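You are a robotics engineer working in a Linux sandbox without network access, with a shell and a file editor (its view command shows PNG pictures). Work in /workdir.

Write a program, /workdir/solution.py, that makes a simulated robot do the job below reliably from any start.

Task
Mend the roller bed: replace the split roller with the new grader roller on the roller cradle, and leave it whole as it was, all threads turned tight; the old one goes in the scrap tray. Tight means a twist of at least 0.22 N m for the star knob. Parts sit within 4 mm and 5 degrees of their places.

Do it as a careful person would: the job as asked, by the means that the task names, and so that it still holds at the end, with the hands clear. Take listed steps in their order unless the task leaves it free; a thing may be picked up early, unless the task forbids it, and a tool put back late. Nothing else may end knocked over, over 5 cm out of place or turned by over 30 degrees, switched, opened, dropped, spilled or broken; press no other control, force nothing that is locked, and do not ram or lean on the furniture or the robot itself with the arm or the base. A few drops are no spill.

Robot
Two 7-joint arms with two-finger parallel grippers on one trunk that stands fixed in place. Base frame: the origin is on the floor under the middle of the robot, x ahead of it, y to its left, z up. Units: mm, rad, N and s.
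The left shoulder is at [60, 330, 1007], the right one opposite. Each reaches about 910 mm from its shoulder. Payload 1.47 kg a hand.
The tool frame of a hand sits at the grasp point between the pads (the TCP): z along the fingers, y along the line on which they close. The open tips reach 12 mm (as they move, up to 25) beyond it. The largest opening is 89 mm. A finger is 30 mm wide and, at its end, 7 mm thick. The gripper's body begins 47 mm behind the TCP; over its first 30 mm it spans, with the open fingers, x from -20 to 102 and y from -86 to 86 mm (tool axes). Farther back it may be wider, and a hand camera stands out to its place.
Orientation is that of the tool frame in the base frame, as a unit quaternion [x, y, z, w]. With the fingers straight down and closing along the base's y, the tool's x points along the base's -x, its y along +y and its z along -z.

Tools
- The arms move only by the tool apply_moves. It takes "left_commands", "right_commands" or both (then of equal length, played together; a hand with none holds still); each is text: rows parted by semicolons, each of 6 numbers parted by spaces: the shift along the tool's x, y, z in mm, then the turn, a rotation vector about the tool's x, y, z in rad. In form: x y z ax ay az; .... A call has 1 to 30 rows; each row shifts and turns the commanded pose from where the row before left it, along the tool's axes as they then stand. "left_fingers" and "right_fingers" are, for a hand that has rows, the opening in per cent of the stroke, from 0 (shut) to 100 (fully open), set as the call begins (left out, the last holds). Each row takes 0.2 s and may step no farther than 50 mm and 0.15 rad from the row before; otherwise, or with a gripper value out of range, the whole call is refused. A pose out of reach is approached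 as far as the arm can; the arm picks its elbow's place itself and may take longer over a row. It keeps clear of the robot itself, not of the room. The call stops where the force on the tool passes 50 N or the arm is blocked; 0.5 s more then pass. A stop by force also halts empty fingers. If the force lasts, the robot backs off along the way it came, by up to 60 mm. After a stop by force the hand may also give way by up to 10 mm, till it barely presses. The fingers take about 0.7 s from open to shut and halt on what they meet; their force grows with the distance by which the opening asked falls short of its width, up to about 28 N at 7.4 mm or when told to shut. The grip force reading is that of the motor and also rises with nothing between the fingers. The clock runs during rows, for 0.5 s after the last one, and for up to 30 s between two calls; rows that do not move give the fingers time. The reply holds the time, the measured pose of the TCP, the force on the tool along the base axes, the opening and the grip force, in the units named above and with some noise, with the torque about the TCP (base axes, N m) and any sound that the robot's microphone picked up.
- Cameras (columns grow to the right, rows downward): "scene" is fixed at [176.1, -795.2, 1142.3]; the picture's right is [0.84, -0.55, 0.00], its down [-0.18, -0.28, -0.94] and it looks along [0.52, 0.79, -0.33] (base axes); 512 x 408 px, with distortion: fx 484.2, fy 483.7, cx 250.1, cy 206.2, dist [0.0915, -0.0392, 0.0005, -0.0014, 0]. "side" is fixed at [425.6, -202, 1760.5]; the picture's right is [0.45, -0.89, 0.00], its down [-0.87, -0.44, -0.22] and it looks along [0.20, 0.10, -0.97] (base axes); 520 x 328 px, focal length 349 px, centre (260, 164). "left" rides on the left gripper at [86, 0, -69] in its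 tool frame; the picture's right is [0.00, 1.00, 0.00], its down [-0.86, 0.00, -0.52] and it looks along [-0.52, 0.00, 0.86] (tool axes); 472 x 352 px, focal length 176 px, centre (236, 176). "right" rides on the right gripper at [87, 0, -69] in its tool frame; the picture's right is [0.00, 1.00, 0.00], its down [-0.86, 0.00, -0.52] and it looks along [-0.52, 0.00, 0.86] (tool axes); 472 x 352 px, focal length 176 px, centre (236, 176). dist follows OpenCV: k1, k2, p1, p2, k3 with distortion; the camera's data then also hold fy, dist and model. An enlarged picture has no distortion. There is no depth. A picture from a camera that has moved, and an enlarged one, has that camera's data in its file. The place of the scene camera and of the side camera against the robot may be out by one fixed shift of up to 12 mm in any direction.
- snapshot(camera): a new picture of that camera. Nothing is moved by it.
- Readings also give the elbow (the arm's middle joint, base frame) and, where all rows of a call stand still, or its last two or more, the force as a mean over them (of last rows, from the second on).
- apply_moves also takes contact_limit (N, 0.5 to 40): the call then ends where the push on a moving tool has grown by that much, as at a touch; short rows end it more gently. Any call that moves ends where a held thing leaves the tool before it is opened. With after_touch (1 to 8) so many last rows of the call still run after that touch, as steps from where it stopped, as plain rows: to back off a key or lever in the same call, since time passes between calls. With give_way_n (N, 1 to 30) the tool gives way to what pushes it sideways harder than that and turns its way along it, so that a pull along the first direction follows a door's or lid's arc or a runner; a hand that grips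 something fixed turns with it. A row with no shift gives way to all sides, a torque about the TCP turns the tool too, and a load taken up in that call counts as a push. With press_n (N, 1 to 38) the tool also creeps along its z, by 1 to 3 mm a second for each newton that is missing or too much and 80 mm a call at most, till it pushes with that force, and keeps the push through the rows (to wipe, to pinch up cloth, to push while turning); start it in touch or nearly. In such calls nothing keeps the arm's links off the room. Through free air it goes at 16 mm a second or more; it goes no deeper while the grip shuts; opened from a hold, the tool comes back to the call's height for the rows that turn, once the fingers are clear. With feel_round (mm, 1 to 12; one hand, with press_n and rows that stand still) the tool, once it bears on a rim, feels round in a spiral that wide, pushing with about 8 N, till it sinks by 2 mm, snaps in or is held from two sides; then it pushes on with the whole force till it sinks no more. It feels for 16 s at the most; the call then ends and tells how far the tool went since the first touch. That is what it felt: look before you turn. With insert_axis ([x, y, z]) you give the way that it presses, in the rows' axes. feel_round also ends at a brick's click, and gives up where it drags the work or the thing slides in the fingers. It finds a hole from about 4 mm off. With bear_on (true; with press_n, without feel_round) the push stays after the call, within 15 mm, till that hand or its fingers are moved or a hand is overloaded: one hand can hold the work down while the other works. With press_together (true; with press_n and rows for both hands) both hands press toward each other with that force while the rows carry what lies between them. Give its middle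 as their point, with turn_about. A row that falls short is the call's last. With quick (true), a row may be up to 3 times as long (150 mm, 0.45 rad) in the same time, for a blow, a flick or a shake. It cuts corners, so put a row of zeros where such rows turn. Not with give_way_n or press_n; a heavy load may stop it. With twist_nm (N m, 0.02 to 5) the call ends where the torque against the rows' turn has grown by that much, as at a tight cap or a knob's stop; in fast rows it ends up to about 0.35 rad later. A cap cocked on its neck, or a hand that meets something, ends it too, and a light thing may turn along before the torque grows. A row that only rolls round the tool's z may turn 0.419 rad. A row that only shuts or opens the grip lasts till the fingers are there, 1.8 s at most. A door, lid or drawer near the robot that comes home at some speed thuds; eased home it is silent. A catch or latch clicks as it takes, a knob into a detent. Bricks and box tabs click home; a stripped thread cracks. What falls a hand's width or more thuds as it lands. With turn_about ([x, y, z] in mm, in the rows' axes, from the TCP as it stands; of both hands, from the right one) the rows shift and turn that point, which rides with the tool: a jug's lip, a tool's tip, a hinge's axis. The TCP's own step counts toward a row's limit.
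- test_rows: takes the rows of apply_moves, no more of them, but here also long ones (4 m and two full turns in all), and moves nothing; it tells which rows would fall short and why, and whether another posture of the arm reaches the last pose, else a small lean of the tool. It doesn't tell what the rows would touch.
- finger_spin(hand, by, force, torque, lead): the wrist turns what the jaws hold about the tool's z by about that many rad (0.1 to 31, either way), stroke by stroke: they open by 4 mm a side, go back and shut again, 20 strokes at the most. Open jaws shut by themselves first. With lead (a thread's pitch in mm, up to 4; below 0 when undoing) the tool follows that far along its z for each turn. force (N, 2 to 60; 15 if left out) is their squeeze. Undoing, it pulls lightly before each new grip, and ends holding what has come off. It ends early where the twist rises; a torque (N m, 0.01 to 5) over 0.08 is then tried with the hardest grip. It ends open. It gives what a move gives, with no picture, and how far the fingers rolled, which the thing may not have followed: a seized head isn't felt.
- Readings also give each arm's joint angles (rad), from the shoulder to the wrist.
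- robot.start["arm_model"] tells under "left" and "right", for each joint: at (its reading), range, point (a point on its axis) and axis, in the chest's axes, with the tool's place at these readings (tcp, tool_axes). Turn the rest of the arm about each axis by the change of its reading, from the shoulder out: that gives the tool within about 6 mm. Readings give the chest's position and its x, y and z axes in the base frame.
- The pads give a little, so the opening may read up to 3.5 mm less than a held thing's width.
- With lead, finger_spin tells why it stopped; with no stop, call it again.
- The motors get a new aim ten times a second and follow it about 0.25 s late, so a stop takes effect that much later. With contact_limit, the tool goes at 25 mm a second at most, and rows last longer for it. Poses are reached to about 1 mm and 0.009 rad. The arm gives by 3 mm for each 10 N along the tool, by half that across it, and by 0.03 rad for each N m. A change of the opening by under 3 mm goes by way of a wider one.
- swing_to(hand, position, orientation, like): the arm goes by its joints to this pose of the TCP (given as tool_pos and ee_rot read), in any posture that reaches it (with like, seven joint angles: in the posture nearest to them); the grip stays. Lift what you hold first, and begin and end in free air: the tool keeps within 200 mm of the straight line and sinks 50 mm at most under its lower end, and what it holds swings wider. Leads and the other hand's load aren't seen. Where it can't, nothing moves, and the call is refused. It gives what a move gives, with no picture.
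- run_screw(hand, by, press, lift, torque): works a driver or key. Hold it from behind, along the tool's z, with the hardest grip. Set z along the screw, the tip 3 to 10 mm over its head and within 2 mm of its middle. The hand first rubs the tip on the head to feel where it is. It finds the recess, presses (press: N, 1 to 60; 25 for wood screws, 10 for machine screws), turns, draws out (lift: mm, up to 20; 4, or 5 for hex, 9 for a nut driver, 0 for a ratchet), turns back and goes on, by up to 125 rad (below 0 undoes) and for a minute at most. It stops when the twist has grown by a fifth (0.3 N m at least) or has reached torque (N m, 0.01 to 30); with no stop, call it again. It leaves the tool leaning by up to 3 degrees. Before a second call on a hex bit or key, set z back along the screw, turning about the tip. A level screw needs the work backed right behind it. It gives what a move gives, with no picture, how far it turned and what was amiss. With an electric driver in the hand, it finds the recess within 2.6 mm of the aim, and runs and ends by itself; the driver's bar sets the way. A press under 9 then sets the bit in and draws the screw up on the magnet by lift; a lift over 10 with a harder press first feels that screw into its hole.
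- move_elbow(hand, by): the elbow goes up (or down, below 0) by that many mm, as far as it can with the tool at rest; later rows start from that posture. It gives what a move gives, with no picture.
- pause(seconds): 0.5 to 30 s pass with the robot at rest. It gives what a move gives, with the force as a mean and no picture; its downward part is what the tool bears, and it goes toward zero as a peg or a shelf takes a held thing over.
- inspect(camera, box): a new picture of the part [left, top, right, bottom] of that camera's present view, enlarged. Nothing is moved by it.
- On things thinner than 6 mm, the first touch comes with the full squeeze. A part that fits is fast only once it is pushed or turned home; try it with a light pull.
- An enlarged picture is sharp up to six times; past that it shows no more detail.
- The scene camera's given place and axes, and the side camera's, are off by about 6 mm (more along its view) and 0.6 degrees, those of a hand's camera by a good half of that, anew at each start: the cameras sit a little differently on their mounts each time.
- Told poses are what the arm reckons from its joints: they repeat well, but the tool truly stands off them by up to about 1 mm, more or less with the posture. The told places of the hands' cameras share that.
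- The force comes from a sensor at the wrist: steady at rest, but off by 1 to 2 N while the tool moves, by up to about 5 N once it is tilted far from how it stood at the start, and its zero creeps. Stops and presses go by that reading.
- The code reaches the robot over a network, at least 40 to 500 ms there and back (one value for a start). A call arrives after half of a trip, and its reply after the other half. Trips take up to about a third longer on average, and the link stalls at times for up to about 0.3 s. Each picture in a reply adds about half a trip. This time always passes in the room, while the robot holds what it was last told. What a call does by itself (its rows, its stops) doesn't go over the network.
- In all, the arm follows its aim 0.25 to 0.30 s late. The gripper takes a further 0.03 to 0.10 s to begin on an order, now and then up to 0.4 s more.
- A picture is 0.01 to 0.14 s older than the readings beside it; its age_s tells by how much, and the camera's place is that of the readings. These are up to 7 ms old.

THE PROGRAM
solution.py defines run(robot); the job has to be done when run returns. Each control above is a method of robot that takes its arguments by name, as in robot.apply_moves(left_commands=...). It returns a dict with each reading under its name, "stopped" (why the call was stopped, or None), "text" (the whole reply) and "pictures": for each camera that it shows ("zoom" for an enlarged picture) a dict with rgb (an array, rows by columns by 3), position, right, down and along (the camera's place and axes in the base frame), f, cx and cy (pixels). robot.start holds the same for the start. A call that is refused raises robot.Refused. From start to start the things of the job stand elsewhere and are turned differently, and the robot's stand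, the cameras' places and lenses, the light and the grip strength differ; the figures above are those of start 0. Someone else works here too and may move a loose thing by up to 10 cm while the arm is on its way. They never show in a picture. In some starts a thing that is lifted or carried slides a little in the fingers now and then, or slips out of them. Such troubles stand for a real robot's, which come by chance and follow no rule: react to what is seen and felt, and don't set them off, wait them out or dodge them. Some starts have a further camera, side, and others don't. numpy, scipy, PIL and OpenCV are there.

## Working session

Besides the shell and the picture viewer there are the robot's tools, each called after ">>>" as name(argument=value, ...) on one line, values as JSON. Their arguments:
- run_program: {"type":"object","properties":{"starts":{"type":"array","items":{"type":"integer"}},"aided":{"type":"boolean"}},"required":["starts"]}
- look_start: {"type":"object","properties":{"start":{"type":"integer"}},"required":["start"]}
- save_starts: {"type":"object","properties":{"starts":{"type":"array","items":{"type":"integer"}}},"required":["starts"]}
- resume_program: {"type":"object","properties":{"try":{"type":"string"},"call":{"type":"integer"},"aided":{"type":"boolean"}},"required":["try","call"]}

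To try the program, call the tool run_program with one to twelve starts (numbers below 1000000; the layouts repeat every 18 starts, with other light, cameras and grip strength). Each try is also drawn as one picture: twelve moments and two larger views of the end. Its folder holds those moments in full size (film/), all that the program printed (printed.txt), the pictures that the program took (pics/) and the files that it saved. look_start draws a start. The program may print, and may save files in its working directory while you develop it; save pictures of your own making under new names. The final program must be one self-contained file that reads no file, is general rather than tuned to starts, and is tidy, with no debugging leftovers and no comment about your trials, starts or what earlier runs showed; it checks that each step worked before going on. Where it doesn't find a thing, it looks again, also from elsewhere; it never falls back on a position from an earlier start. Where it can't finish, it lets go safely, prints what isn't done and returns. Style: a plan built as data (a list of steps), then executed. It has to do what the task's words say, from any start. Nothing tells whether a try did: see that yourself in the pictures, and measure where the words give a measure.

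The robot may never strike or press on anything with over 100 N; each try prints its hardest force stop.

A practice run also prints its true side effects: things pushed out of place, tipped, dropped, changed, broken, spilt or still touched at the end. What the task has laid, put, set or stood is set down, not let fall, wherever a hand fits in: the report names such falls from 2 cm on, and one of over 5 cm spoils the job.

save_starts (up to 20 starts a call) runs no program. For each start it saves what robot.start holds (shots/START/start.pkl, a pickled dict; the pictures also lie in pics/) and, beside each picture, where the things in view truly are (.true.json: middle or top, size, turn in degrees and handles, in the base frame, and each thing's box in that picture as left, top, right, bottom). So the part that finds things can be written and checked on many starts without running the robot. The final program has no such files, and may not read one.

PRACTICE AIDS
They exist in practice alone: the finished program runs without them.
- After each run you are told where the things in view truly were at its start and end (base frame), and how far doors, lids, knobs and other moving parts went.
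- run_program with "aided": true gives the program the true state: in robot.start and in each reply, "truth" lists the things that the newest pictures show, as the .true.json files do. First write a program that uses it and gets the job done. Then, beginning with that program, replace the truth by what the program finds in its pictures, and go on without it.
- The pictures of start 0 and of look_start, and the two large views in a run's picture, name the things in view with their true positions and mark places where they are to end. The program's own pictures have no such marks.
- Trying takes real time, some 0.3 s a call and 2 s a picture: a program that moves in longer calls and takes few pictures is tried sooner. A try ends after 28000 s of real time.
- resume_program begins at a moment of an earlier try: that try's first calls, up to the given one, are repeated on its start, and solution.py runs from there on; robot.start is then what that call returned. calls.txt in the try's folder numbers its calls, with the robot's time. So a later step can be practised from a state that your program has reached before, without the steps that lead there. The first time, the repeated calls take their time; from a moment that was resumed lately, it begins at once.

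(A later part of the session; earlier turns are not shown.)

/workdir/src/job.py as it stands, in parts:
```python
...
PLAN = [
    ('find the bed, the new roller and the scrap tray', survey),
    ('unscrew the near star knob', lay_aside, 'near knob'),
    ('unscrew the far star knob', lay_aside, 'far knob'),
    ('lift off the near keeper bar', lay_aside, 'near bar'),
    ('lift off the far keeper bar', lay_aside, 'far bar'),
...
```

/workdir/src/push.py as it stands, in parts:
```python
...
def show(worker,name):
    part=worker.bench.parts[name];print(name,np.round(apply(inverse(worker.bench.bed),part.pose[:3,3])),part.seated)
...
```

```bash
cd /workdir; sed -n 1,290p src/job.py
```

```text
# ---------------------------------------------------------------- handling

class Worker:
    """Moves the arms and the parts; one arm works at a time while the other rests."""

    def __init__(self, robot):
        self.robot = robot
        self.arms = [Arm(robot, 'left'), Arm(robot, 'right')]
        self.bench = Bench()
        self.eyes = Eyes(robot, self.bench)
        self.arm = None         # the arm at work
        self.held = None        # the part in its hand
        self.grip = None        # the tool's pose in that part's frame
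        self.width = 0.0        # of that part, where it is held

    # ---- the hand on its way

    def use(self, arm):
        if self.arm not in (None, arm):
            self.rise()
            self.arm.swing(self.arm.rest)
        self.arm = arm

    def rise(self, height=200):
        """Lift the empty hand straight up, to a height above the table."""
        arm, z = self.arm, self.bench.level + height
        if arm.pose[2, 3] < z:
            arm.follow([arm.within_reach(pose) for pose in arm.line(at_height(arm.pose, z), 30)])

    def check_hold(self):
        part = self.held
        if part is not None:
            part.pose = self.arm.pose @ inverse(self.grip)
            if self.arm.opening < self.width - 6:
                self.held = None
                self.arm.follow(opening=self.width, wait=2)
                raise Setback(f'the {part.name} slipped out of the fingers')

    def route(self, goal, points, step):
        """Poses from over the hand to over the goal that keep these points of the tool clear of things.

        The margin is wide enough for a part that slides down to the fingertips."""
        arm, bench = self.arm, self.bench
        path, heights = [arm.pose] + arm.line(goal, step), []
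        for pose in path:
            for z in min(arm.pose[2, 3], goal[2, 3]) + np.arange(0, 200, 4):
                swept = apply(arm.within_reach(at_height(pose, z)), points)
                if min(swept[:, 2].min() - bench.level, bench.clearance(swept, [self.held])) > 25:
                    break
            heights.append(z)
        heights[0], heights[-1] = max(heights[0], arm.pose[2, 3]), max(heights[-1], goal[2, 3])
        apart = np.abs(np.subtract.outer(range(len(path)), range(len(path))))
        heights = np.max(heights - step * np.maximum(apart - 1, 0), axis=1)
        return [arm.within_reach(at_height(pose, z)) for pose, z in zip(path, heights)]

    def travel(self, goal, opening=None):
        """Go up, across and down to a pose, as low as the things on the way allow."""
        arm, part = self.arm, self.held
        points = hand_points(max(arm.opening, opening or 0))
        if part is not None:
            points = np.vstack([points, apply(inverse(self.grip), box_points(part.half))])
        elif abs(arm.joints[2]) > 0.7 or abs(arm.joints[4]) > 2:
            self.rise()
            arm.swing(arm.within_reach(at_height(goal, max(arm.pose[2, 3], goal[2, 3]))))
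        way = self.route(goal, points, 30 if part is None else 15)
        for leg, fingers in (way[:1], None), (way[1:], opening), ([goal], None):
            if arm.off(leg[-1]) > 2:
                stopped = arm.follow(arm.line(leg[0], 20) + leg[1:], fingers)
                self.check_hold()
                if stopped:
                    arm.nudge(z=20, contact_limit=15)
                    raise Setback(f'the {arm.side} hand met something on its way')
        if opening is not None and abs(arm.opening - opening) > 2:
            arm.follow(opening=opening)

    def align(self, goal):
        """Go a short way through free air, to just this pose."""
        if self.arm.off(goal) > 2:
            self.arm.move(goal, step=15)
        self.check_hold()
        self.arm.settle(goal)

    def lower(self, tool, force, beyond=3.0):
        """Go straight down to a pose, or to a touch; gives the height left above the pose."""
        arm = self.arm
        arm.nudge(z=tool[2, 3] - beyond - arm.pose[2, 3], step=2.5, contact_limit=force)
        self.check_hold()
        return arm.pose[2, 3] - tool[2, 3]

    def lift(self, height):
        """Draw the held part straight up, easing off whenever it catches."""
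        arm = self.arm
        top = arm.pose[2, 3] + height
        for _ in range(5):
            stopped = arm.nudge(z=top - arm.pose[2, 3], step=4, contact_limit=16)
            self.check_hold()
            if not stopped:
                return
            arm.nudge(*(0.12 * arm.force[:2]))
        name = self.held.name
        self.release()
        raise Setback(f'the {name} sticks')

    def release(self):
        part, self.held = self.held, None
        self.arm.follow(opening=part.gap + 2, wait=1)
        self.arm.nudge(z=part.lift, step=8)

    # ---- looking

    def look_down(self, arm, x, y, height, yaw=0.0, lean=30 * DEG):
        """Bring an empty hand's camera over a point of the table."""
        self.use(arm)
        pose = shift(x, y, self.bench.level + height) @ attitude(yaw, lean)
        for _ in range(3):
            pose = arm.within_reach(pose)
        self.travel(pose, opening=STROKE)
        return self.eyes.look(arm)

    def nearer_arm(self, y):
        return min(self.arms, key=lambda arm: abs(y - arm.shoulder[1]) - 250 * (arm is self.arm))

    def locate(self, part, pose):
        """Look from three sides at a place where a part seems to be, and at what it may have pushed there.

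        Gives how well the part shows, and its pose."""
        (x, y), views = pose[:2, 3], []
        arm = self.nearer_arm(y)
        for ahead, aside in ((-50, -150), (-170, 0), (-50, 150)):
            views.append(self.look_down(arm, x + ahead, y + arm.sign * aside, 160))
            if isinstance(part, Knob):
                views[-1] = self.eyes.enlarge(arm, views[-1], pose, 2)
        for other in self.bench.parts.values():
            if other is not part and other.pose is not None and not other.seated and distance(other.pose, pose) < 200:
                self.eyes.confirm(views, other)
        return self.eyes.find(views, part)

    def search(self, part):
        """Look for a part where it was last, then over the whole table, until it is plainly seen."""
        places = [(self.bench.bed @ shift(0, v))[:2, 3] for v in (0, -330, 330, -160, 160, -500, 500)]
        if part.pose is not None:
            places = [part.pose[:2, 3]] + sorted(places, key=lambda place: abs(place[1] - part.pose[1, 3]))
        fits = []
        for x, y in places:
            share, pose = self.eyes.find([self.look_down(self.nearer_arm(y), x - 80, y, 210)], part)
            if share > 0.15 and all(distance(pose, seen) > 15 for _, seen in fits):
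                fits.append(self.locate(part, pose))
                if fits[-1][0] > 0.52:
                    break
        share, pose = best(fits)
        if share < part.faintest:
            raise NotDone(f'the {part.name} is nowhere to be seen')
        self.bench.note(part, pose)

    def check(self, part):
        """Look at a part that was just put down; tells whether it lies as it should."""
        self.rise(self.arm.pose[2, 3] + 45 - self.bench.level)
        return not part.astray and self.eyes.confirm([self.eyes.look(self.arm)], part)

    # ---- taking and putting

    def seize(self, part, pose, grip, width):
        """Go in from above with the open fingers and shut them on a part."""
        arm, tool = self.arm, pose @ grip
        above = shift(*28 * (np.array([0, 0, 1]) - tool[2, 1] * tool[:3, 1] * part.astray)) @ tool
        self.bench.failed.append((arm, tool))
        self.align(above)
        arm.move(tool, step=2.5, contact_limit=6)
        if distance(arm.pose, tool) < 3.5:
            arm.follow(opening=0, wait=1)
            if -5 < arm.opening - width < 5 + 3 * part.astray:
                self.held, self.grip, self.width = part, grip, width
                self.bench.failed.clear()
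                return
            arm.follow(opening=width + 12, wait=1)
        arm.move(above, step=10)
        raise Setback(f'the fingers did not get round the {part.name}')

    def take(self, part, goal, just_seen):
        """Grip a part in a way that suits its goal and lift it clear; tells whether there is such a way."""
        bench = self.bench
        ways = [] if part.astray else bench.ways(self.arms, part, part.pose, *([] if goal is None else [goal]))
        if not ways:
            return False
        _, arm, grip = min(ways, key=lambda way: way[0] - 10 * (way[1] is self.arm))
        self.use(arm)
        planned = bench.stance(arm, part, grip, part.pose)[1]
        self.travel(arm.within_reach(shift(z=70) @ planned @ grip), opening=part.gap + 4 * (not part.seated))
        view = self.eyes.look(arm)
        if part.seated:
            self.eyes.register(arm, view, None)
        elif not self.eyes.confirm([view], part) and not just_seen:
            raise Setback(f'the {part.name} is not where it was')
        pose = bench.stance(arm, part, grip, part.pose)[1]
        if pose is None:
            return False
        self.seize(part, pose, grip, part.width)
        if part.seated and isinstance(part, Knob):
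            self.unscrew(part)
        part.seated = False
        self.lift(part.lift)
        return True

    def rescue(self, part, goal):
        """Pick up a part that lies badly, and lay it on the table, upright or nearer to that."""
        bench = self.bench
        ends = part.ends if bench.height(part, part.pose) < 3 else ()
        for offsets, margin, least in (part.offsets, 9, 1), (ends, 9, 1), (part.offsets, 4, 1), (part.offsets, 4, -3):
            way = bench.rescue(self.arms, part, goal, offsets, margin, least)
            if way is not None:
                break
        else:
            raise NotDone(f'no hand can get at the {part.name}')
        arm, pose, grip, width = way
        on_its_side = isinstance(part, Bar) and abs(pose[:3, 1] @ part.pose[:3, 1]) < 0.5
        SPY.say('rescue', arm.side, angles(pose @ grip) / DEG, 'grip', angles(grip) / DEG, grip[:3, 3], on_its_side, offsets is ends, margin, least)
        self.use(arm)
        self.travel(arm.within_reach(shift(z=50) @ pose @ grip), opening=width + margin)
        self.seize(part, pose, grip, width)
        part.seated = False
        if offsets is ends:
            return self.slide_out()
        self.lift(part.lift)
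        if on_its_side:
            self.hand_over()
        self.park()

    def slide_out(self):
        """Draw a bar that is held by its end away from its neighbour, without lifting it."""
        arm, part = self.arm, self.held
        slide = self.bench.way_out(part)
        SPY.say('slide', slide)
        arm.move(arm.within_reach(shift(*slide) @ arm.pose), step=4, contact_limit=12)
        self.check_hold()
        self.release()

    def hand_over(self):
        """Pass a bar that is held by its top and bottom to the other hand, which takes it by its sides."""
        giver, bar = self.arm, self.held
        taker = next(arm for arm in self.arms if arm is not giver)
        pose = shift(self.bench.bed[0, 3] - 60, 0, self.bench.level + 125) @ turn(x=-giver.sign * math.pi / 4)
        self.travel(pose @ self.grip)
        held_at = apply(self.grip, (0, 0, TIP))[0]
        grip = shift(held_at + (55 if held_at < 10 else -55)) @ bar.grip(0)
        tool = bar.pose @ turn(x=giver.sign * math.pi / 2) @ grip
        taker.move(tool @ shift(z=-40), opening=bar.gap + 8)
        taker.move(tool, step=2.5, contact_limit=6)
        taker.follow(opening=0, wait=1)
        free = taker
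        if taker.off(tool) < 6 and abs(taker.opening - bar.width) < 3:
            self.arm, self.grip, free = taker, grip, giver
        free.follow(opening=bar.gap + 8, wait=1)
        free.move(free.pose @ shift(z=-60), step=10)
        free.move(free.rest)
        self.check_hold()
        if free is taker:
            raise Setback(f'the {taker.side} hand did not get hold of the {bar.name}')

    def hover(self, goal):
        """Bring the held part just over its goal and see how it hangs; gives the tool's pose for the goal."""
        arm, part, bench = self.arm, self.held, self.bench
        pose = bench.stance(arm, part, self.grip, goal)[1]
        if pose is None:
            raise Setback(f'this grip cannot take the {part.name} there')
        self.travel(arm.within_reach(shift(z=part.lift + 15) @ pose @ self.grip))
        for _ in range(3):
            view, before = self.eyes.look(arm), self.grip
            self.check_hold()
            self.grip = self.eyes.grip_on(arm, view, part, before)
            self.check_hold()
            if part.in_seat(goal):
                self.eyes.register(arm, view, part)
            self.align(shift(z=part.lift) @ pose @ self.grip)
            if separation(inverse(before), inverse(self.grip)) < 4:
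                break
        return pose @ self.grip

    def set_down(self, goal):
        """Put the held part on the table or into the tray."""
        part = self.held
        if self.lower(self.hover(goal), 4, beyond=6) > 13:
            self.bench.blocked.append(goal)
            self.lift(part.lift)
            raise Setback(f'something is in the way of the {part.name}')
        self.release()
        self.bench.note(part, part.pose)

    def park(self):
```

```bash
cd /workdir; sed -n 290,560p src/job.py; cat src/dev.py src/slips.py
```

```text
    def park(self):
        """Put the held part on a free spot of the table."""
        part, bench, spot = self.held, self.bench, self.held.spot
        if (spot is None or bench.stance(self.arm, part, self.grip, spot)[1] is None
                or bench.clearance(apply(spot, box_points(part.half)), [part]) < 10):
            spot = bench.free_spot(self.arm, part, self.grip)
            if part.upright(spot):
                part.spot = spot
        self.set_down(spot)

    def insert(self):
        """Lower the held bar or roller into its seat; if it catches, look again and try a little aside."""
        arm, part = self.arm, self.held
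        for along, across in ((0, 0), (0, 0), (1.5, 0), (-1.5, 0), (0, 1.5), (0, -1.5)):
            tool = self.hover(part.seat @ shift(along, across))
            left = self.lower(tool, 6)
            if left > 1.5:
                arm.nudge(*(0.12 * arm.force[:2]))
                left = self.lower(tool, 12)
            SPY.say('insert', part.name, along, across, 'left', left, arm.force)
            if left < 3.5:
                self.release()
                self.bench.note(part, part.seat)
                return
            self.lift(part.lift - left)
        raise Setback(f'the {part.name} does not go into its seat')

    # ---- the knobs

    def regrip(self, knob, yaw, rise):
        """Let go of a knob on its stud, turn the hand back to yaw and grip again."""
        arm, centre = self.arm, knob.seat[:3, 3]
        tool = shift(*centre) @ shift(z=rise) @ turn(z=yaw) @ self.grip
        back = wrap(yaw - arm.bearing(tool)) - wrap(angles(arm.pose)[0] - arm.bearing(tool))
        arm.swivel(centre, back, step=0.41, opening=knob.gap, wait=1, quick=True)
        if abs(arm.joints[2]) > 1.0:
            arm.note(self.robot.move_elbow(hand=arm.side, by=80))
        if arm.off(tool) > 1:
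            arm.move(tool)
        arm.follow(opening=0)
        if abs(arm.opening - knob.width) > 3.5:
            self.release()
            raise Setback(f'the {knob.name} is no longer between the fingers')

    def comes_off(self):
        """Pull lightly at the held knob; it is put back down unless it follows."""
        arm = self.arm
        height = arm.pose[2, 3]
        arm.nudge(z=7, step=2)
        self.check_hold()
        SPY.say('pull', arm.pose[2, 3] - height, arm.force)
        if arm.pose[2, 3] - height > 3:
            return True
        arm.nudge(z=-7)
        return False

    def unscrew(self, knob):
        arm, centre = self.arm, knob.seat[:3, 3]
        half = self.bench.stroke(arm, knob, self.grip)
        per_stroke, rise = PITCH * half / math.pi, knob.pose[2, 3] - centre[2]
        while rise < 2 * THREAD:
            arm.swivel(centre, 2 * half, per_stroke, 0.3, quick=True)
            rise += per_stroke
            if rise > THREAD - 1 and self.comes_off():
                return
            self.regrip(knob, arm.bearing(knob.seat) - half, min(rise, THREAD))
        self.release()
        raise NotDone(f'the {knob.name} does not come off')

    def screw_on(self):
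        """Start the held knob on its stud, run it down and turn it tight."""
        arm, knob = self.arm, self.held
        centre, half = knob.seat[:3, 3], self.bench.stroke(arm, knob, self.grip)
        left = self.lower(self.hover(shift(z=THREAD) @ knob.seat), 4)
        SPY.say('on stud', left, arm.force)
        if left > 3:
            self.lift(knob.lift)
            raise Setback(f'the {knob.name} missed its stud')
        per_stroke = PITCH * half / math.pi
        arm.swivel(centre, -2 * half, -per_stroke - 1)
        if self.comes_off():
            self.lift(knob.lift)
            raise Setback(f'the {knob.name} did not take the thread')
        self.grip = knob.grip(min(knob.leans, key=lambda lean: abs(lean * DEG - angles(arm.pose)[1])) * DEG)
        first, rise = arm.bearing(knob.seat) + half, THREAD - per_stroke
        while True:
            self.regrip(knob, first, max(rise, 0))
            last = rise < per_stroke + 1
            stopped = arm.swivel(centre, -2 * half, -min(per_stroke, max(rise, 0)),
                                 0.14 if last else 0.3, quick=not last, twist_nm=0.3)
            rise -= per_stroke
            SPY.say('stroke', rise, bool(stopped), arm.force, arm.moment)
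            if stopped and rise < 1.5 or rise < -4:
                break
        self.tighten(knob, first)

    def tighten(self, knob, yaw):
        """Turn the knob on until the pads slip, then feel that it holds against a good twist."""
        arm, centre = self.arm, knob.seat[:3, 3]
        for stroke in range(6):
            self.regrip(knob, yaw, 0)
            arm.swivel(centre, -55 * DEG, step=0.06, twist_nm=1.0)
            if stroke > 0:
                self.regrip(knob, yaw, 0)
                knob.tight = bool(arm.swivel(centre, -25 * DEG, step=0.04, twist_nm=0.33))
                SPY.say('tight', knob.tight, arm.moment)
                if knob.tight:
                    break
        self.release()
        self.bench.note(knob, knob.seat)
        if not knob.tight:
            raise Setback(f'the {knob.name} does not come tight')

    # ---- a whole move

    def bring(self, part, goal, finish, arrived):
        """Take a part and finish with it at its goal; after a setback, find it and begin again."""
        known = True
        for _ in range(16):
            try:
                just_seen = not known
                if not known:
                    if self.held is not None:
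                        self.park()
                    self.search(part)
                if arrived():
                    return
                if self.take(part, goal(), just_seen):
                    finish()
                else:
                    self.rescue(part, goal())
                known = part.tight or self.check(part)
            except Setback as setback:
                print(f'Setback: {setback}.')
                SPY.say('SETBACK', setback)
                known = False
        raise NotDone(f'the {part.name} could not be brought to its place')

    def withdraw(self):
        """Put down what is still in the hand, and take the hand away."""
        try:
            if self.held is not None:
                self.park()
        except (Setback, NotDone, self.robot.Refused):
            if self.held is not None:
                self.arm.nudge(z=self.bench.level - self.arm.pose[2, 3], step=5, contact_limit=5)
                self.release()
        self.use(None)


# ---------------------------------------------------------------- the steps

def survey(worker):
    """Find the bed and the loose things, true up the hand cameras and choose where parts will lie."""
    bench, eyes = worker.bench, worker.eyes
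    for x, y, z in ((520, 240, 1060), (480, 400, 1120), (600, 200, 1140)):
        views = []
        for arm in worker.arms:
            arm.swing(shift(x, arm.sign * y, z) @ attitude(0, 30 * DEG))
            views.append(eyes.look(arm))
        if eyes.find_bed(views):
            break
    else:
        raise NotDone('the roller bed is nowhere to be seen')
    eyes.find_table(views)
    worker.arms[1].swing(worker.arms[1].rest)
    for aside in (70, 45):
        for arm in worker.arms:
            for yaw, lean, height in ((-aside, 30, 170), (0, 0, 190), (aside, 30, 170)):
                x, y = bench.bed[:2, 3] - 50 * np.array([math.cos(yaw * DEG), math.sin(yaw * DEG)])
                views.append(worker.look_down(arm, x, y, height, yaw * DEG, lean * DEG))
        if eyes.calibrate(views):
            break
    else:
        raise NotDone('the views of the roller bed do not agree')
    eyes.find_table(views[:2])
    bench.furnish()
    SPY.say('bed', bench.bed[:3, 3], heading(bench.bed) / DEG, bench.slot)
    for name in ('new roller', 'scrap tray'):
        part = bench.parts[name]
        part.pose = eyes.find(views[:2], part)[1]
        worker.search(part)
    eyes.find_cradle(views, bench.parts['new roller'])
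    for name in ('far bar', 'near bar', 'far knob', 'near knob'):
        bench.reserve(worker.arms, bench.parts[name])


def lay_aside(worker, name):
    part = worker.bench.parts[name]
    worker.bring(part, lambda: part.spot, worker.park, lambda: not part.astray and distance(part.pose, part.spot) < 12)


def scrap(worker, name):
    bench, part, tray = worker.bench, worker.bench.parts[name], worker.bench.parts['scrap tray']

    def place():
        return tray.pose @ shift(z=TRAY_FLOOR - tray.half[2] + part.half[2])

    def finish():
        for _ in range(4):
            pose, before = bench.stance(worker.arm, part, worker.grip, place())[1], tray.pose
            if pose is None:
                break
            worker.travel(worker.arm.within_reach(shift(z=62) @ pose @ worker.grip))
            share, seen = worker.eyes.find([worker.eyes.look(worker.arm)], tray, part)
            worker.check_hold()
            if share < 0.45:
                worker.park()
                worker.search(tray)
                break
            bench.note(tray, seen)
            if distance(before, tray.pose) < 10:
                return worker.set_down(place())
        raise Setback('the scrap tray is not where it was')

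    def arrived():
        return bench.in_tray(part.pose) and part.pose[2, 3] - bench.level < part.half[2] + 9

    worker.bring(part, place, finish, arrived)


def fit(worker, name):
    part = worker.bench.parts[name]
    worker.bring(part, lambda: part.seat, worker.insert, lambda: part.seated)


def fasten(worker, name):
    knob = worker.bench.parts[name]
    worker.bring(knob, lambda: knob.seat, worker.screw_on, lambda: knob.tight)


PLAN = [
    ('find the bed, the new roller and the scrap tray', survey),
    ('unscrew the near star knob', lay_aside, 'near knob'),
    ('unscrew the far star knob', lay_aside, 'far knob'),
    ('lift off the near keeper bar', lay_aside, 'near bar'),
    ('lift off the far keeper bar', lay_aside, 'far bar'),
    ('put the split roller in the scrap tray', scrap, 'split roller'),
    ('put the new roller in the bed', fit, 'new roller'),
    ('put the far keeper bar back', fit, 'far bar'),
    ('put the near keeper bar back', fit, 'near bar'),
    ('screw the far star knob on tight', fasten, 'far knob'),
    ('screw the near star knob on tight', fasten, 'near knob'),
]


def run(robot):
    worker = Worker(robot)
    for number, (title, step, *names) in enumerate(PLAN):
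        try:
            SPY.say('STEP', title)
            step(worker, *names)
        except (NotDone, Setback, robot.Refused) as reason:
            print(f'Stopped: {reason}. Not done: ' + '; '.join(entry[0] for entry in PLAN[number:]))
            break
    else:
        print('The roller bed is mended.')
    worker.withdraw()


# ---- development only
import json as _json, time as _time
class Spy:
    def __init__(s, robot):
        s._r=robot; s.start=robot.start; s.Refused=robot.Refused; s._f=open('log.jsonl','w'); s._n=0; s.truth=robot.start.get('truth',[]); s.clock=0; s.tag=''
    def say(s,*a):
        s._f.write(_json.dumps({'say':' '.join(str(np.round(x,2).tolist()) if isinstance(x,(np.ndarray,float)) else str(x) for x in a),'n':s._n,'t':s.clock})+'\n'); s._f.flush()
    def __getattr__(s,name):
        f=getattr(s._r,name)
        def call(**k):
            a={x:(len(v.split(';')) if x.endswith('commands') else v) for x,v in k.items()}
            try: r=f(**k)
            except s.Refused as e:
                s._f.write(_json.dumps({'n':s._n,'call':name,'args':a,'refused':str(e)},default=str)+'\n'); raise
            s._n+=1; s.clock=r.get('clock',s.clock)
            side=k.get('hand') or ('left' if 'left_commands' in k else 'right' if 'right_commands' in k else k.get('camera') if k.get('camera') in('left','right') else None)
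            o={'n':s._n,'call':name,'args':a,'t':s.clock,'side':side}
            for sd in ([side] if side else ['left','right']):
                for key in ('tool_pos','ee_rot','force','moment','opening','finger_force','joint angles'):
                    if f'{sd}_{key}' in r: o[key if side else sd+key]=r[f'{sd}_{key}']
            if r.get('stopped'): o['stopped']=r['stopped']
            if r.get('heard'): o['heard']=r['heard']
            ex=[l for l in r.get('text','').split('\n') if 'reach' in l or 'rolled' in l]
            if ex: o['text']=ex
            if r.get('pictures') and 'truth' in r: s.truth=o['truth']=r['truth']
            s._f.write(_json.dumps(o,default=lambda v:np.asarray(v).tolist())+'\n'); s._f.flush()
            return r
        return call
_run=run
def run(robot):
    global SPY
    SPY=Spy(robot); _run(SPY)


# ---- development only: open the fingers at a random point of a carry, to practise the recovery
_travel=Worker.travel
def _slippy(self,goal,opening=None):
    part,arm=self.held,self.arm
    if not hasattr(self,'rng'):
        self.rng=np.random.default_rng(int(abs(self.robot.start['left_tool_pos'][0])*10)+SEED);self.count={}
    if part is not None and distance(arm.pose,goal)>90 and self.count.get(part.name,0)<2 and self.rng.random()<CHANCE:
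        self.count[part.name]=self.count.get(part.name,0)+1
        points=np.vstack([hand_points(arm.opening),apply(inverse(self.grip),box_points(part.half))])
        way=self.route(goal,points,15);k=int(self.rng.integers(1,len(way)))
        arm.follow(arm.line(way[0],20)+way[1:k])
        at=(arm.pose@inverse(self.grip))
        SPY.say('DROP',part.name,apply(inverse(self.bench.bed),at[:3,3]));print('DROP',part.name,np.round(apply(inverse(self.bench.bed),at[:3,3])))
        arm.follow(way[k:k+2],opening=part.width+14,wait=0);arm.nudge(z=12);arm.follow(opening=0,wait=1)
        part.pose=at
        self.check_hold()
    return _travel(self,goal,opening)
Worker.travel=_slippy
SEED,CHANCE=1,.45
```

```bash
cd /workdir; cat > src/head.py <<'EOF'
"""Mend the roller bed: swap its split roller for the new one and put the keeper bars and star knobs back.

PLAN, at the end of this file, lists the steps. Everything is found in the pictures of the hands' cameras,
by fitting the known shapes of the parts to the edges that the pictures show. Each move of a part is checked
by touch and by sight; after a setback the part is searched for and its step begins again.
"""
EOF
cat > build_final.sh <<'EOF'
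cd /workdir; cat src/head.py src/geo.py src/parts.py src/see.py src/eyes.py src/bench.py src/job.py | grep -v 'SPY\.say' > solution.py
python3 -m py_compile solution.py && grep -c SPY solution.py; awk 'length>120{print FILENAME": "FNR": "length}' solution.py
EOF
sh build_final.sh; cat /tmp/say.py; cat /tmp/calls.py; python3 /tmp/say.py runs/021_start17 | cut -c1-200 | tail -80
```

```text
0
solution.py: 288: 121
solution.py: 436: 121
solution.py: 463: 122
solution.py: 516: 124
solution.py: 722: 130
solution.py: 808: 125
solution.py: 898: 123
import sys,json
for l in open(sys.argv[1]+'/log.jsonl'):
    o=json.loads(l)
    if 'say' in o: print(o['n'],'%.0f'%o['t'],o['say'])
    elif 'heard' in o or 'refused' in o or 'text' in o: print(o['n'],o.get('t'),o['call'],o.get('heard',''),o.get('refused',''),str(o.get('text',''))[:150])
import sys,json,numpy as np
from scipy.spatial.transform import Rotation as R
a,b=int(sys.argv[2]),int(sys.argv[3])
for l in open(sys.argv[1]+'/log.jsonl'):
    o=json.loads(l)
    if not a<=o['n']<=b: continue
    if 'say' in o: print('   #',o['say'][:200]);continue
    if 'tool_pos' not in o: print(o['n'],o['call'],o.get('refused',''));continue
    y,r,p=R.from_matrix(R.from_quat(o['ee_rot']).as_matrix()@np.diag([1,-1,-1])).as_euler('ZXY',degrees=True)
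    ar={k.split('_')[-1]:(round(v,1) if isinstance(v,float) else v) for k,v in o['args'].items() if k not in('position','orientation','like','hand','camera','box')}
    print(o['n'],'%.0f'%o['t'],o['side'][0],o['call'][:5],str(ar).replace("'",'').replace('commands: ','')[1:-1],o['tool_pos'],'%.0f/%.0f/%.0f'%(y,-p,r),'F',o['force'],'op',o['opening'],'q',np.round(o['joint angles'][:7],1).tolist(),o.get('stopped','')[:70],o.get('heard',''),str(o.get('text',''))[:90])
1520 2910 find near knob 1 0.15 [497.26, 454.7, 795.36] [0.36, 0.61, -0.71] -136.4
1520 2910 rescue right [-92.54, 30.0, 0.49] grip [0.0, -64.86, -0.0] [23.23, 0.0, 4.75] False False 4 -3
1525 2940 SETBACK the fingers did not get round the near knob
1529 2947 find near knob 1 0.39 [589.57, -328.59, 752.83] [-0.29, 0.49, 0.82] 104.89
1541 2962 confirm split roller 0.6 [677.8, -292.04, 769.25] -7.45
1541 2962 confirm scrap tray 0.65 [668.43, -295.56, 760.94] -0.08
1541 2962 find near knob 3 0.39 [588.22, -330.54, 761.75] [0.06, 0.99, -0.09] -175.23
1545 2972 find near knob 1 0.37 [585.91, -333.29, 751.42] [-0.28, 0.5, 0.82] 161.44
1548 2978 find near knob 1 0.39 [725.62, -299.93, 758.4] [0.99, -0.01, -0.1] 105.92
1560 2994 confirm split roller 0.72 [677.52, -292.22, 768.98] -7.38
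1560 2994 confirm scrap tray 0.8 [671.13, -295.43, 760.47] 0.33
1560 2994 find near knob 3 0.58 [587.08, -331.5, 757.4] [-0.01, 1.0, -0.07] -145.59
1560 2994 rescue right [91.27, -15.0, -9.34] grip [-0.0, 78.83, -0.0] [-17.98, 0.0, 20.76] False False 4 -3
1568 3026 SETBACK the fingers did not get round the near knob
1572 3032 find near knob 1 0.64 [583.35, -330.25, 756.64] [-0.02, 1.0, -0.07] -176.76
1584 3047 confirm split roller 0.61 [669.25, -291.96, 769.54] -7.49
1584 3047 confirm scrap tray 0.49 [673.95, -295.75, 761.12] 0.06
1584 3047 find near knob 3 0.36 [583.05, -330.31, 762.74] [0.05, 1.0, -0.02] 177.14
1588 3056 find near knob 1 0.42 [583.27, -330.02, 754.84] [-0.83, -0.55, -0.09] -29.59
1591 3062 find near knob 1 0.4 [716.13, -301.42, 758.27] [1.0, -0.0, -0.1] 106.01
1603 3078 confirm split roller 0.73 [669.06, -292.56, 768.97] -7.46
1603 3078 confirm scrap tray 0.77 [663.42, -295.91, 760.48] 0.03
1603 3078 find near knob 3 0.59 [583.66, -331.64, 760.22] [0.0, 1.0, -0.07] -174.4
1603 3078 rescue right [89.53, -0.0, 5.7] grip [-0.0, 94.11, 0.0] [-16.46, 0.0, 4.82] False False 4 -3
1609 3107 SETBACK the fingers did not get round the near knob
1613 3113 find near knob 1 0.36 [581.22, -332.26, 758.96] [-0.99, -0.1, -0.09] -75.67
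1625 3127 confirm split roller 0.04 [670.25, -296.39, 768.65] -2.51
1625 3127 confirm scrap tray 0.72 [660.43, -295.65, 761.29] 0.17
1625 3127 find near knob 3 0.37 [584.39, -329.75, 764.43] [0.01, 1.0, 0.08] 38.19
1629 3136 find near knob 1 0.39 [584.56, -330.64, 754.03] [0.58, -0.81, -0.09] 47.96
1632 3142 find near knob 1 0.33 [586.65, -323.82, 761.35] [-0.9, -0.09, 0.42] 173.71
1635 3149 find near knob 1 0.4 [581.8, -332.17, 755.57] [0.58, -0.81, -0.09] 52.21
1638 3155 find near knob 1 0.45 [582.1, -330.63, 773.47] [0.27, 0.64, -0.72] -117.81
1643 3167 find near knob 1 0.2 [747.65, -36.79, 759.87] [0.91, -0.0, 0.41] 7.04
1655 3182 find near knob 3 0.13 [745.64, 44.35, 803.56] [-0.86, -0.0, -0.51] -63.3
1658 3192 find near knob 1 0.48 [770.3, 38.58, 752.41] [0.89, -0.0, 0.45] 52.15
1670 3210 find near knob 3 0.13 [742.79, 53.82, 796.86] [1.0, -0.02, -0.05] 115.75
1673 3220 find near knob 1 0.18 [498.9, 455.88, 802.71] [0.36, 0.61, -0.71] -110.37
1688 3239 find near knob 3 0.01 [511.07, 295.21, 772.5] [-0.27, -0.52, 0.81] -79.34
1688 3239 rescue right [-88.45, 0.0, -24.55] grip [0.0, -85.26, 0.0] [20.43, 0.0, 7.69] False False 4 -3
1696 3277 SETBACK the fingers did not get round the near knob
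1700 3284 find near knob 1 0.39 [584.55, -327.49, 758.57] [-0.91, 0.0, 0.42] -156.71
1712 3300 confirm split roller 0.03 [667.4, -295.84, 768.67] -14.8
1712 3300 confirm scrap tray 0.69 [660.41, -295.4, 760.96] -0.02
1712 3300 find near knob 3 0.32 [575.09, -328.79, 764.97] [0.05, 1.0, 0.07] 79.02
1716 3309 find near knob 1 0.39 [574.85, -329.61, 751.68] [0.45, -0.78, 0.43] -51.74
1719 3315 find near knob 1 0.33 [573.42, -321.99, 760.08] [0.49, -0.87, -0.09] -177.3
1722 3322 find near knob 1 0.38 [575.58, -329.49, 757.39] [0.14, -0.99, -0.09] 35.25
1725 3328 find near knob 1 0.42 [569.95, -355.69, 752.37] [-0.91, -0.01, 0.41] -152.34
1738 3345 confirm split roller 0.02 [671.62, -294.06, 768.64] -18.04
1738 3345 confirm scrap tray 0.73 [660.57, -295.89, 762.31] 0.05
1738 3345 find near knob 3 0.28 [574.97, -328.79, 764.9] [0.07, 0.99, 0.11] 169.85
1743 3360 find near knob 1 0.24 [765.19, 150.69, 767.45] [-1.0, 0.0, -0.1] -59.38
1755 3376 find near knob 3 0.16 [748.18, 57.44, 800.45] [-0.9, -0.01, -0.44] -64.37
1758 3384 find near knob 1 0.19 [737.81, 143.32, 781.07] [0.91, -0.0, 0.42] 29.61
1772 3403 find near knob 3 0.16 [740.77, 63.49, 804.96] [-1.0, 0.01, -0.01] -88.98
1776 3414 find near knob 1 0.15 [501.29, 465.78, 821.73] [0.35, -0.62, -0.7] 63.39
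1776 3414 rescue right [85.8, -25.0, -15.55] grip [-0.0, 60.57, 0.0] [-8.96, 0.0, 23.69] False False 4 -3
1783 3449 SETBACK the right hand fell 11 mm short
1787 3456 find near knob 1 0.53 [572.71, -330.91, 756.97] [0.15, 0.99, -0.07] -166.41
1802 3475 confirm split roller 0.02 [670.72, -294.26, 768.55] -3.01
1802 3475 confirm scrap tray 0.5 [666.21, -294.6, 759.92] 0.21
1802 3475 find near knob 3 0.36 [572.46, -328.79, 765.77] [0.07, 0.99, 0.1] 156.19
1806 3485 find near knob 1 0.35 [573.23, -328.37, 758.29] [-0.85, -0.3, 0.43] -153.58
1809 3492 find near knob 1 0.37 [573.66, -323.32, 762.61] [-0.86, -0.28, 0.43] -99.49
1813 3501 find near knob 1 0.41 [566.51, -337.33, 754.24] [1.0, -0.01, -0.1] -161.81
1825 3515 confirm split roller 0.03 [675.23, -294.84, 768.63] -5.99
1825 3515 confirm scrap tray 0.49 [666.5, -295.75, 761.17] -0.19
1825 3515 find near knob 3 0.35 [572.45, -329.02, 765.69] [0.07, 0.99, 0.11] 152.19
1829 3527 find near knob 1 0.52 [567.25, -355.2, 755.12] [-0.91, 0.01, 0.42] 153.75
1841 3544 confirm split roller 0.02 [671.01, -292.34, 768.67] -1.5
1841 3544 confirm scrap tray 0.54 [666.01, -295.46, 761.34] 0.19
1841 3544 find near knob 3 0.32 [572.75, -329.11, 765.38] [0.06, 0.99, 0.09] 155.68
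1846 3558 find near knob 1 0.21 [747.68, -68.72, 761.29] [0.91, 0.02, 0.41] 60.78
1858 3574 find near knob 3 0.15 [744.57, 45.78, 804.61] [-0.87, -0.01, -0.5] -82.87
1861 3583 find near knob 1 0.19 [745.81, 130.71, 763.25] [0.91, 0.01, 0.41] 29.19
1873 3600 find near knob 3 0.34 [726.38, 102.86, 811.32] [1.0, 0.01, 0.01] -79.06
1876 3609 find near knob 1 0.15 [503.15, 463.19, 819.07] [0.5, 0.86, -0.09] 167.56
1876 3609 rescue right [86.1, -15.0, -0.01] grip [-0.0, 69.44, 0.0] [-11.58, 0.0, 22.09] False False 9 1
1885 3629 SETBACK the fingers did not get round the near knob
```

```bash
cd /workdir; cat /tmp/plan.py; cat /tmp/ed.py; cat /tmp/real.py; cat /tmp/stats.py; ls runs/021_start17
```

```text
import sys,pickle,json,glob,time,os
os.chdir('/workdir');exec(open('lab.py').read())
A=pickle.load(open('/tmp/all.pkl','rb'))
BACK={int(r.split('start')[1])%18:v[5] for r,v in A.items()}
def setup(st):
    class R: pass
    r=R();r.start=pickle.load(open(f'shots/{st}/start.pkl','rb'))
    T=sum((json.load(open(f))['things'] for f in glob.glob(f'shots/{st}/pics/*.true.json')),[])
    y0=[-50,50,50,50,50,-50,50,150,100,50,150,100,50,100,0,0,100,50][st%18];x0=720 if st%18==7 else 670
    w=Worker(r);b=w.bench;b.bed=shift(x0,y0,740);b.slot=-30.;b.back=BACK.get(st,175.);foot=apply(b.bed,block((b.back,b.back+5),(-220,220),(0,)));b.leaflet=ConvexHull(np.vstack([foot + way for way in ((-6, 0, -15), (120, 0, 300), (500, 0, -15))]))
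    b.table=ConvexHull([(x0-160,y0-650),(x0-160,y0+650),(x0+500,y0-650),(x0+500,y0+650)])
    b.furnish();b.note(b.parts['scrap tray'],shift(x0,y0-340,760))
    t=[t for t in T if t['name']=='grader roller' and t['centre'][1]>y0+130][0]
    b.note(b.parts['new roller'],shift(*t['centre'])@turn(z=(t['yaw']+90)*DEG))
    b.cradle=max((at_height(b.parts['new roller'].pose,740)@shift(0,y) for y in(-41,41)),key=lambda p:p[1,3])
    return w,b
if __name__=='__main__':
  for st in map(int,sys.argv[1:]):
    w,b=setup(st);t0=time.time();out=[]
    for name in ('far bar', 'near bar', 'far knob', 'near knob'):
        p=b.parts[name];b.reserve(w.arms,p)
        ways=b.ways(w.arms,p,p.seat,p.spot)
        if not ways: out.append(name+' NONE');continue
        _,a,g=ways[0];q=apply(inverse(b.bed),p.spot[:3,3])
        tool=b.stance(a,p,g,p.seat)[1]@g
        out.append('%s %s l%.0f %s (%.0f,%.0f,%.0f)'%(name[0]+name[-3],a.side[0],angles(g)[1]/DEG,('h%.0f'%(b.stroke(a,p,g)/DEG) if 'knob' in name else 'r%.0f s%.0f'%(angles(tool)[2]/DEG,a.spare(tool))),q[0],q[1],heading(p.spot)/DEG))
    for name in ('far bar', 'near bar', 'far knob', 'near knob'):
        p=b.parts[name];p.pose=p.spot;p.seated=False
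    for name in ('far bar', 'near bar', 'far knob', 'near knob'):
        p=b.parts[name]
        if not b.ways(w.arms,p,p.pose,p.seat): out.append('BACK!'+name)
    p=b.parts['split roller'];ways=b.ways(w.arms,p,p.pose,b.parts['scrap tray'].pose@shift(z=9));out.append('S %s%.0f'%(ways[0][1].side[0],angles(ways[0][2])[1]/DEG) if ways else 'S NONE');p.pose=b.parts['scrap tray'].pose@shift(z=9);p.seated=False
    p=b.parts['new roller'];ways=b.ways(w.arms,p,p.pose,p.seat);out.append('N %s%.0f'%(ways[0][1].side[0],angles(ways[0][2])[1]/DEG) if ways else 'N NONE')
    print(st,'%.0fs'%(time.time()-t0),'b%.0f'%b.back,' | '.join(out),flush=True)
def sub(f,a,b,n=1):
    s=open(f'/workdir/src/{f}.py').read();assert s.count(a)>=1,(f,a);assert n==0 or s.count(a)==n,(f,a,s.count(a));open(f'/workdir/src/{f}.py','w').write(s.replace(a,b))
def between(f,a,b,new):
    s=open(f'/workdir/src/{f}.py').read();i=s.index(a);j=s.index(b,i) if b else len(s);open(f'/workdir/src/{f}.py','w').write(s[:i]+new+s[j:])
import json,glob,numpy as np
from scipy.spatial.transform import Rotation as R
tot=0
for r in sorted(glob.glob('/workdir/runs/0*')):
    try: L=[json.loads(l) for l in open(r+'/log.jsonl')]
    except Exception: continue
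    step='';forced=-99;steps=0;st=int(r.split('start')[1]);y0=[-50,50,50,50,50,-50,50,150,100,50,150,100,50,100,0,0,100,50][st%18];x0=720 if st%18==7 else 670
    for i,o in enumerate(L):
        t=o.get('say','')
        if t.startswith('STEP'): step=t[5:];steps+=1
        if t.startswith('DROP'): forced=o['n']
        if 'slipped' in t and o['n']-forced>6:
            C=[x for x in L[max(0,i-14):i] if 'tool_pos' in x]
            k=[j for j,x in enumerate(C) if x['opening']<6]
            j=k[0] if k else len(C)-1
            f=lambda x:str(np.round(np.array(x['tool_pos'])-(x0,y0,740)).astype(int).tolist())
            print(r[-11:],o['n'],step[:28],'|',f(C[j-1]),'->',f(C[j]),C[j].get('args'),C[j].get('heard',''),str(C[j].get('stopped'))[:50])
    tot+=steps
print(tot/11)
import sys,json,glob,re,collections,numpy as np
S=collections.defaultdict(list)
for r in sys.argv[1:]:
    for l in open(r+'/log.jsonl'):
        o=json.loads(l)
        if 'say' in o:
            t=o['say'];w=t.split()
            if w[0] in('confirm','find'): S[w[0]+' '+w[2]+(' '+w[3] if w[0]=='find' else '')].append(float(w[4 if w[0]=='find' else 3]))
            elif w[0]=='in': S['in hand '+w[3]].append(float(w[4]))
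            elif w[0]=='register': S['register'].append(float(w[1]))
            elif w[0]=='insert': S['insert '+w[2]].append(float(w[6]))
            elif w[0]=='on': S['on stud'].append(float(w[2]))
            elif w[0]=='tight': S['tight '+w[1]].append(json.loads(t[t.index('['):])[2])
        elif 'force' in o:
            f=np.linalg.norm(o['force']);S['force'].append(f)
            if f>25: print(r,o['n'],'force',o['force'])
            if 'heard' in o: print(r,o['n'],o['heard'])
            if 'text' in o: print(r,o['n'],str(o['text'])[:170])
        elif 'refused' in o: print(r,o['n'],o['refused'][:150])
for k in sorted(S): print(k,len(S[k]),np.round(np.percentile(S[k],[0,10,50,90,100]),2).tolist())
calls.txt
film
film.png
log.jsonl
pics
printed.txt
solution.py
```

```bash
cd /workdir; python3 /tmp/say.py runs/021_start17 | cut -c1-170 | grep -n -E "DROP|STEP|SETBACK|rescue" | head -70; python3 /tmp/stats.py runs/021_start17 | head -20
```

```text
1:0 0 STEP find the bed, the new roller and the scrap tray
10:56 116 STEP unscrew the near star knob
16:107 251 STEP unscrew the far star knob
23:198 429 STEP lift off the near keeper bar
25:206 446 DROP near bar [-42.3, 96.74, 107.76]
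26:210 452 SETBACK the near bar slipped out of the fingers
31:223 475 rescue left [-41.64, 15.0, 2.15] grip [0.0, -3.22, -0.0] [0.98, 0.0, 17.47] False False 9 1
34:239 511 STEP lift off the far keeper bar
36:247 528 DROP far bar [60.85, -68.04, 108.61]
37:251 534 SETBACK the far bar slipped out of the fingers
40:268 562 rescue right [16.92, 30.0, 0.28] grip [-0.0, 46.95, 0.0] [-11.13, 0.0, 25.45] True False 9 1
41:276 592 DROP far bar [-7.65, -46.06, 112.62]
42:280 597 SETBACK the far bar slipped out of the fingers
45:296 625 rescue left [-0.0, -0.0, -39.79] grip [-0.0, -0.22, 0.0] [-70.9, -0.0, 25.54] True False 9 1
48:321 692 STEP put the split roller in the scrap tray
50:331 712 DROP split roller [0.28, -237.76, 89.76]
51:335 718 SETBACK the split roller slipped out of the fingers
56:348 741 rescue right [-0.71, -0.0, -0.0] grip [0.0, 0.0, -0.0] [-0.0, 0.0, 5.5] False False 9 1
63:387 817 STEP put the new roller in the bed
69:409 856 STEP put the far keeper bar back
75:428 889 STEP put the near keeper bar back
81:451 929 STEP screw the far star knob on tight
83:459 945 DROP far knob [105.64, 227.43, 47.99]
84:463 951 SETBACK the far knob slipped out of the fingers
87:479 970 rescue left [-9.11, 30.0, -1.99] grip [0.0, -31.67, 0.0] [8.66, 0.0, 20.04] False False 9 1
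112:588 1209 STEP screw the near star knob on tight
114:602 1237 DROP near knob [-65.85, -377.3, 92.36]
115:606 1243 SETBACK the near knob slipped out of the fingers
133:695 1383 rescue right [49.16, -15.0, 1.07] grip [-0.0, 54.4, 0.0] [-10.26, -0.0, 26.88] False False 4 -3
134:703 1413 SETBACK the fingers did not get round the near knob
151:781 1548 rescue right [42.16, 15.0, -20.95] grip [-0.0, 63.26, 0.0] [-13.36, -0.0, 25.05] False False 4 -3
152:788 1577 SETBACK the fingers did not get round the near knob
167:864 1703 rescue right [95.24, 15.0, 9.61] grip [-0.0, 64.89, -0.0] [-18.56, 0.0, 14.7] False False 9 1
168:871 1726 SETBACK the fingers did not get round the near knob
186:962 1876 rescue right [126.9, -0.0, 2.76] grip [0.0, 159.65, 0.0] [-7.13, 0.0, -13.22] False False 9 1
187:971 1896 SETBACK the fingers did not get round the near knob
205:1071 2059 rescue right [85.21, 30.0, 1.82] grip [-0.0, 92.85, 0.0] [-21.02, 0.0, 15.97] False False 4 1
206:1077 2088 SETBACK the fingers did not get round the near knob
223:1160 2224 rescue right [56.57, -0.0, -20.88] grip [-0.0, 55.51, 0.0] [-10.67, 0.0, 26.68] False False 4 -3
224:1168 2257 SETBACK the fingers did not get round the near knob
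241:1251 2396 rescue right [91.87, -0.0, 29.12] grip [-0.0, 61.87, 0.0] [-14.55, 0.0, 13.78] False False 4 -3
242:1257 2430 SETBACK the fingers did not get round the near knob
259:1335 2565 rescue right [-0.93, -15.0, 10.28] grip [-0.0, 54.73, -0.0] [-16.74, 0.0, 17.84] False False 9 1
260:1343 2590 SETBACK the fingers did not get round the near knob
280:1432 2738 rescue right [87.11, -25.0, 0.06] grip [-0.0, 69.68, 0.0] [-15.47, 0.0, 11.73] False False 4 -3
281:1438 2766 SETBACK the fingers did not get round the near knob
298:1520 2910 rescue right [-92.54, 30.0, 0.49] grip [0.0, -64.86, -0.0] [23.23, 0.0, 4.75] False False 4 -3
299:1525 2940 SETBACK the fingers did not get round the near knob
309:1560 2994 rescue right [91.27, -15.0, -9.34] grip [-0.0, 78.83, -0.0] [-17.98, 0.0, 20.76] False False 4 -3
310:1568 3026 SETBACK the fingers did not get round the near knob
320:1603 3078 rescue right [89.53, -0.0, 5.7] grip [-0.0, 94.11, 0.0] [-16.46, 0.0, 4.82] False False 4 -3
321:1609 3107 SETBACK the fingers did not get round the near knob
336:1688 3239 rescue right [-88.45, 0.0, -24.55] grip [0.0, -85.26, 0.0] [20.43, 0.0, 7.69] False False 4 -3
337:1696 3277 SETBACK the fingers did not get round the near knob
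354:1776 3414 rescue right [85.8, -25.0, -15.55] grip [-0.0, 60.57, 0.0] [-8.96, 0.0, 23.69] False False 4 -3
355:1783 3449 SETBACK the right hand fell 11 mm short
375:1876 3609 rescue right [86.1, -15.0, -0.01] grip [-0.0, 69.44, 0.0] [-11.58, 0.0, 22.09] False False 9 1
376:1885 3629 SETBACK the fingers did not get round the near knob
runs/021_start17 1781 force [-5.2, -2.5, 35.5]
runs/021_start17 1782 force [-4.3, -3.4, 49.5]
confirm bar 7 [0.58, 0.59, 0.83, 0.85, 0.87]
confirm knob 7 [0.68, 0.69, 0.7, 0.76, 0.78]
confirm roller 36 [0.02, 0.03, 0.61, 0.74, 0.76]
confirm tray 31 [0.47, 0.49, 0.66, 0.76, 0.8]
find bar 1 3 [0.55, 0.58, 0.7, 0.72, 0.73]
find bar 3 3 [0.54, 0.58, 0.76, 0.8, 0.81]
find knob 1 111 [0.14, 0.17, 0.39, 0.64, 0.68]
find knob 3 62 [0.0, 0.12, 0.3, 0.39, 0.76]
find roller 1 2 [0.8, 0.8, 0.82, 0.84, 0.85]
find roller 2 1 [0.8, 0.8, 0.8, 0.8, 0.8]
find roller 3 2 [0.71, 0.72, 0.77, 0.83, 0.84]
find tray 1 2 [0.74, 0.74, 0.76, 0.77, 0.77]
find tray 2 1 [0.82, 0.82, 0.82, 0.82, 0.82]
find tray 3 1 [0.85, 0.85, 0.85, 0.85, 0.85]
force 971 [0.1, 0.68, 1.3, 3.41, 49.8]
in hand bar 4 [0.68, 0.69, 0.74, 0.76, 0.76]
in hand knob 4 [0.63, 0.64, 0.65, 0.68, 0.69]
in hand roller 3 [0.53, 0.53, 0.54, 0.57, 0.58]
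```

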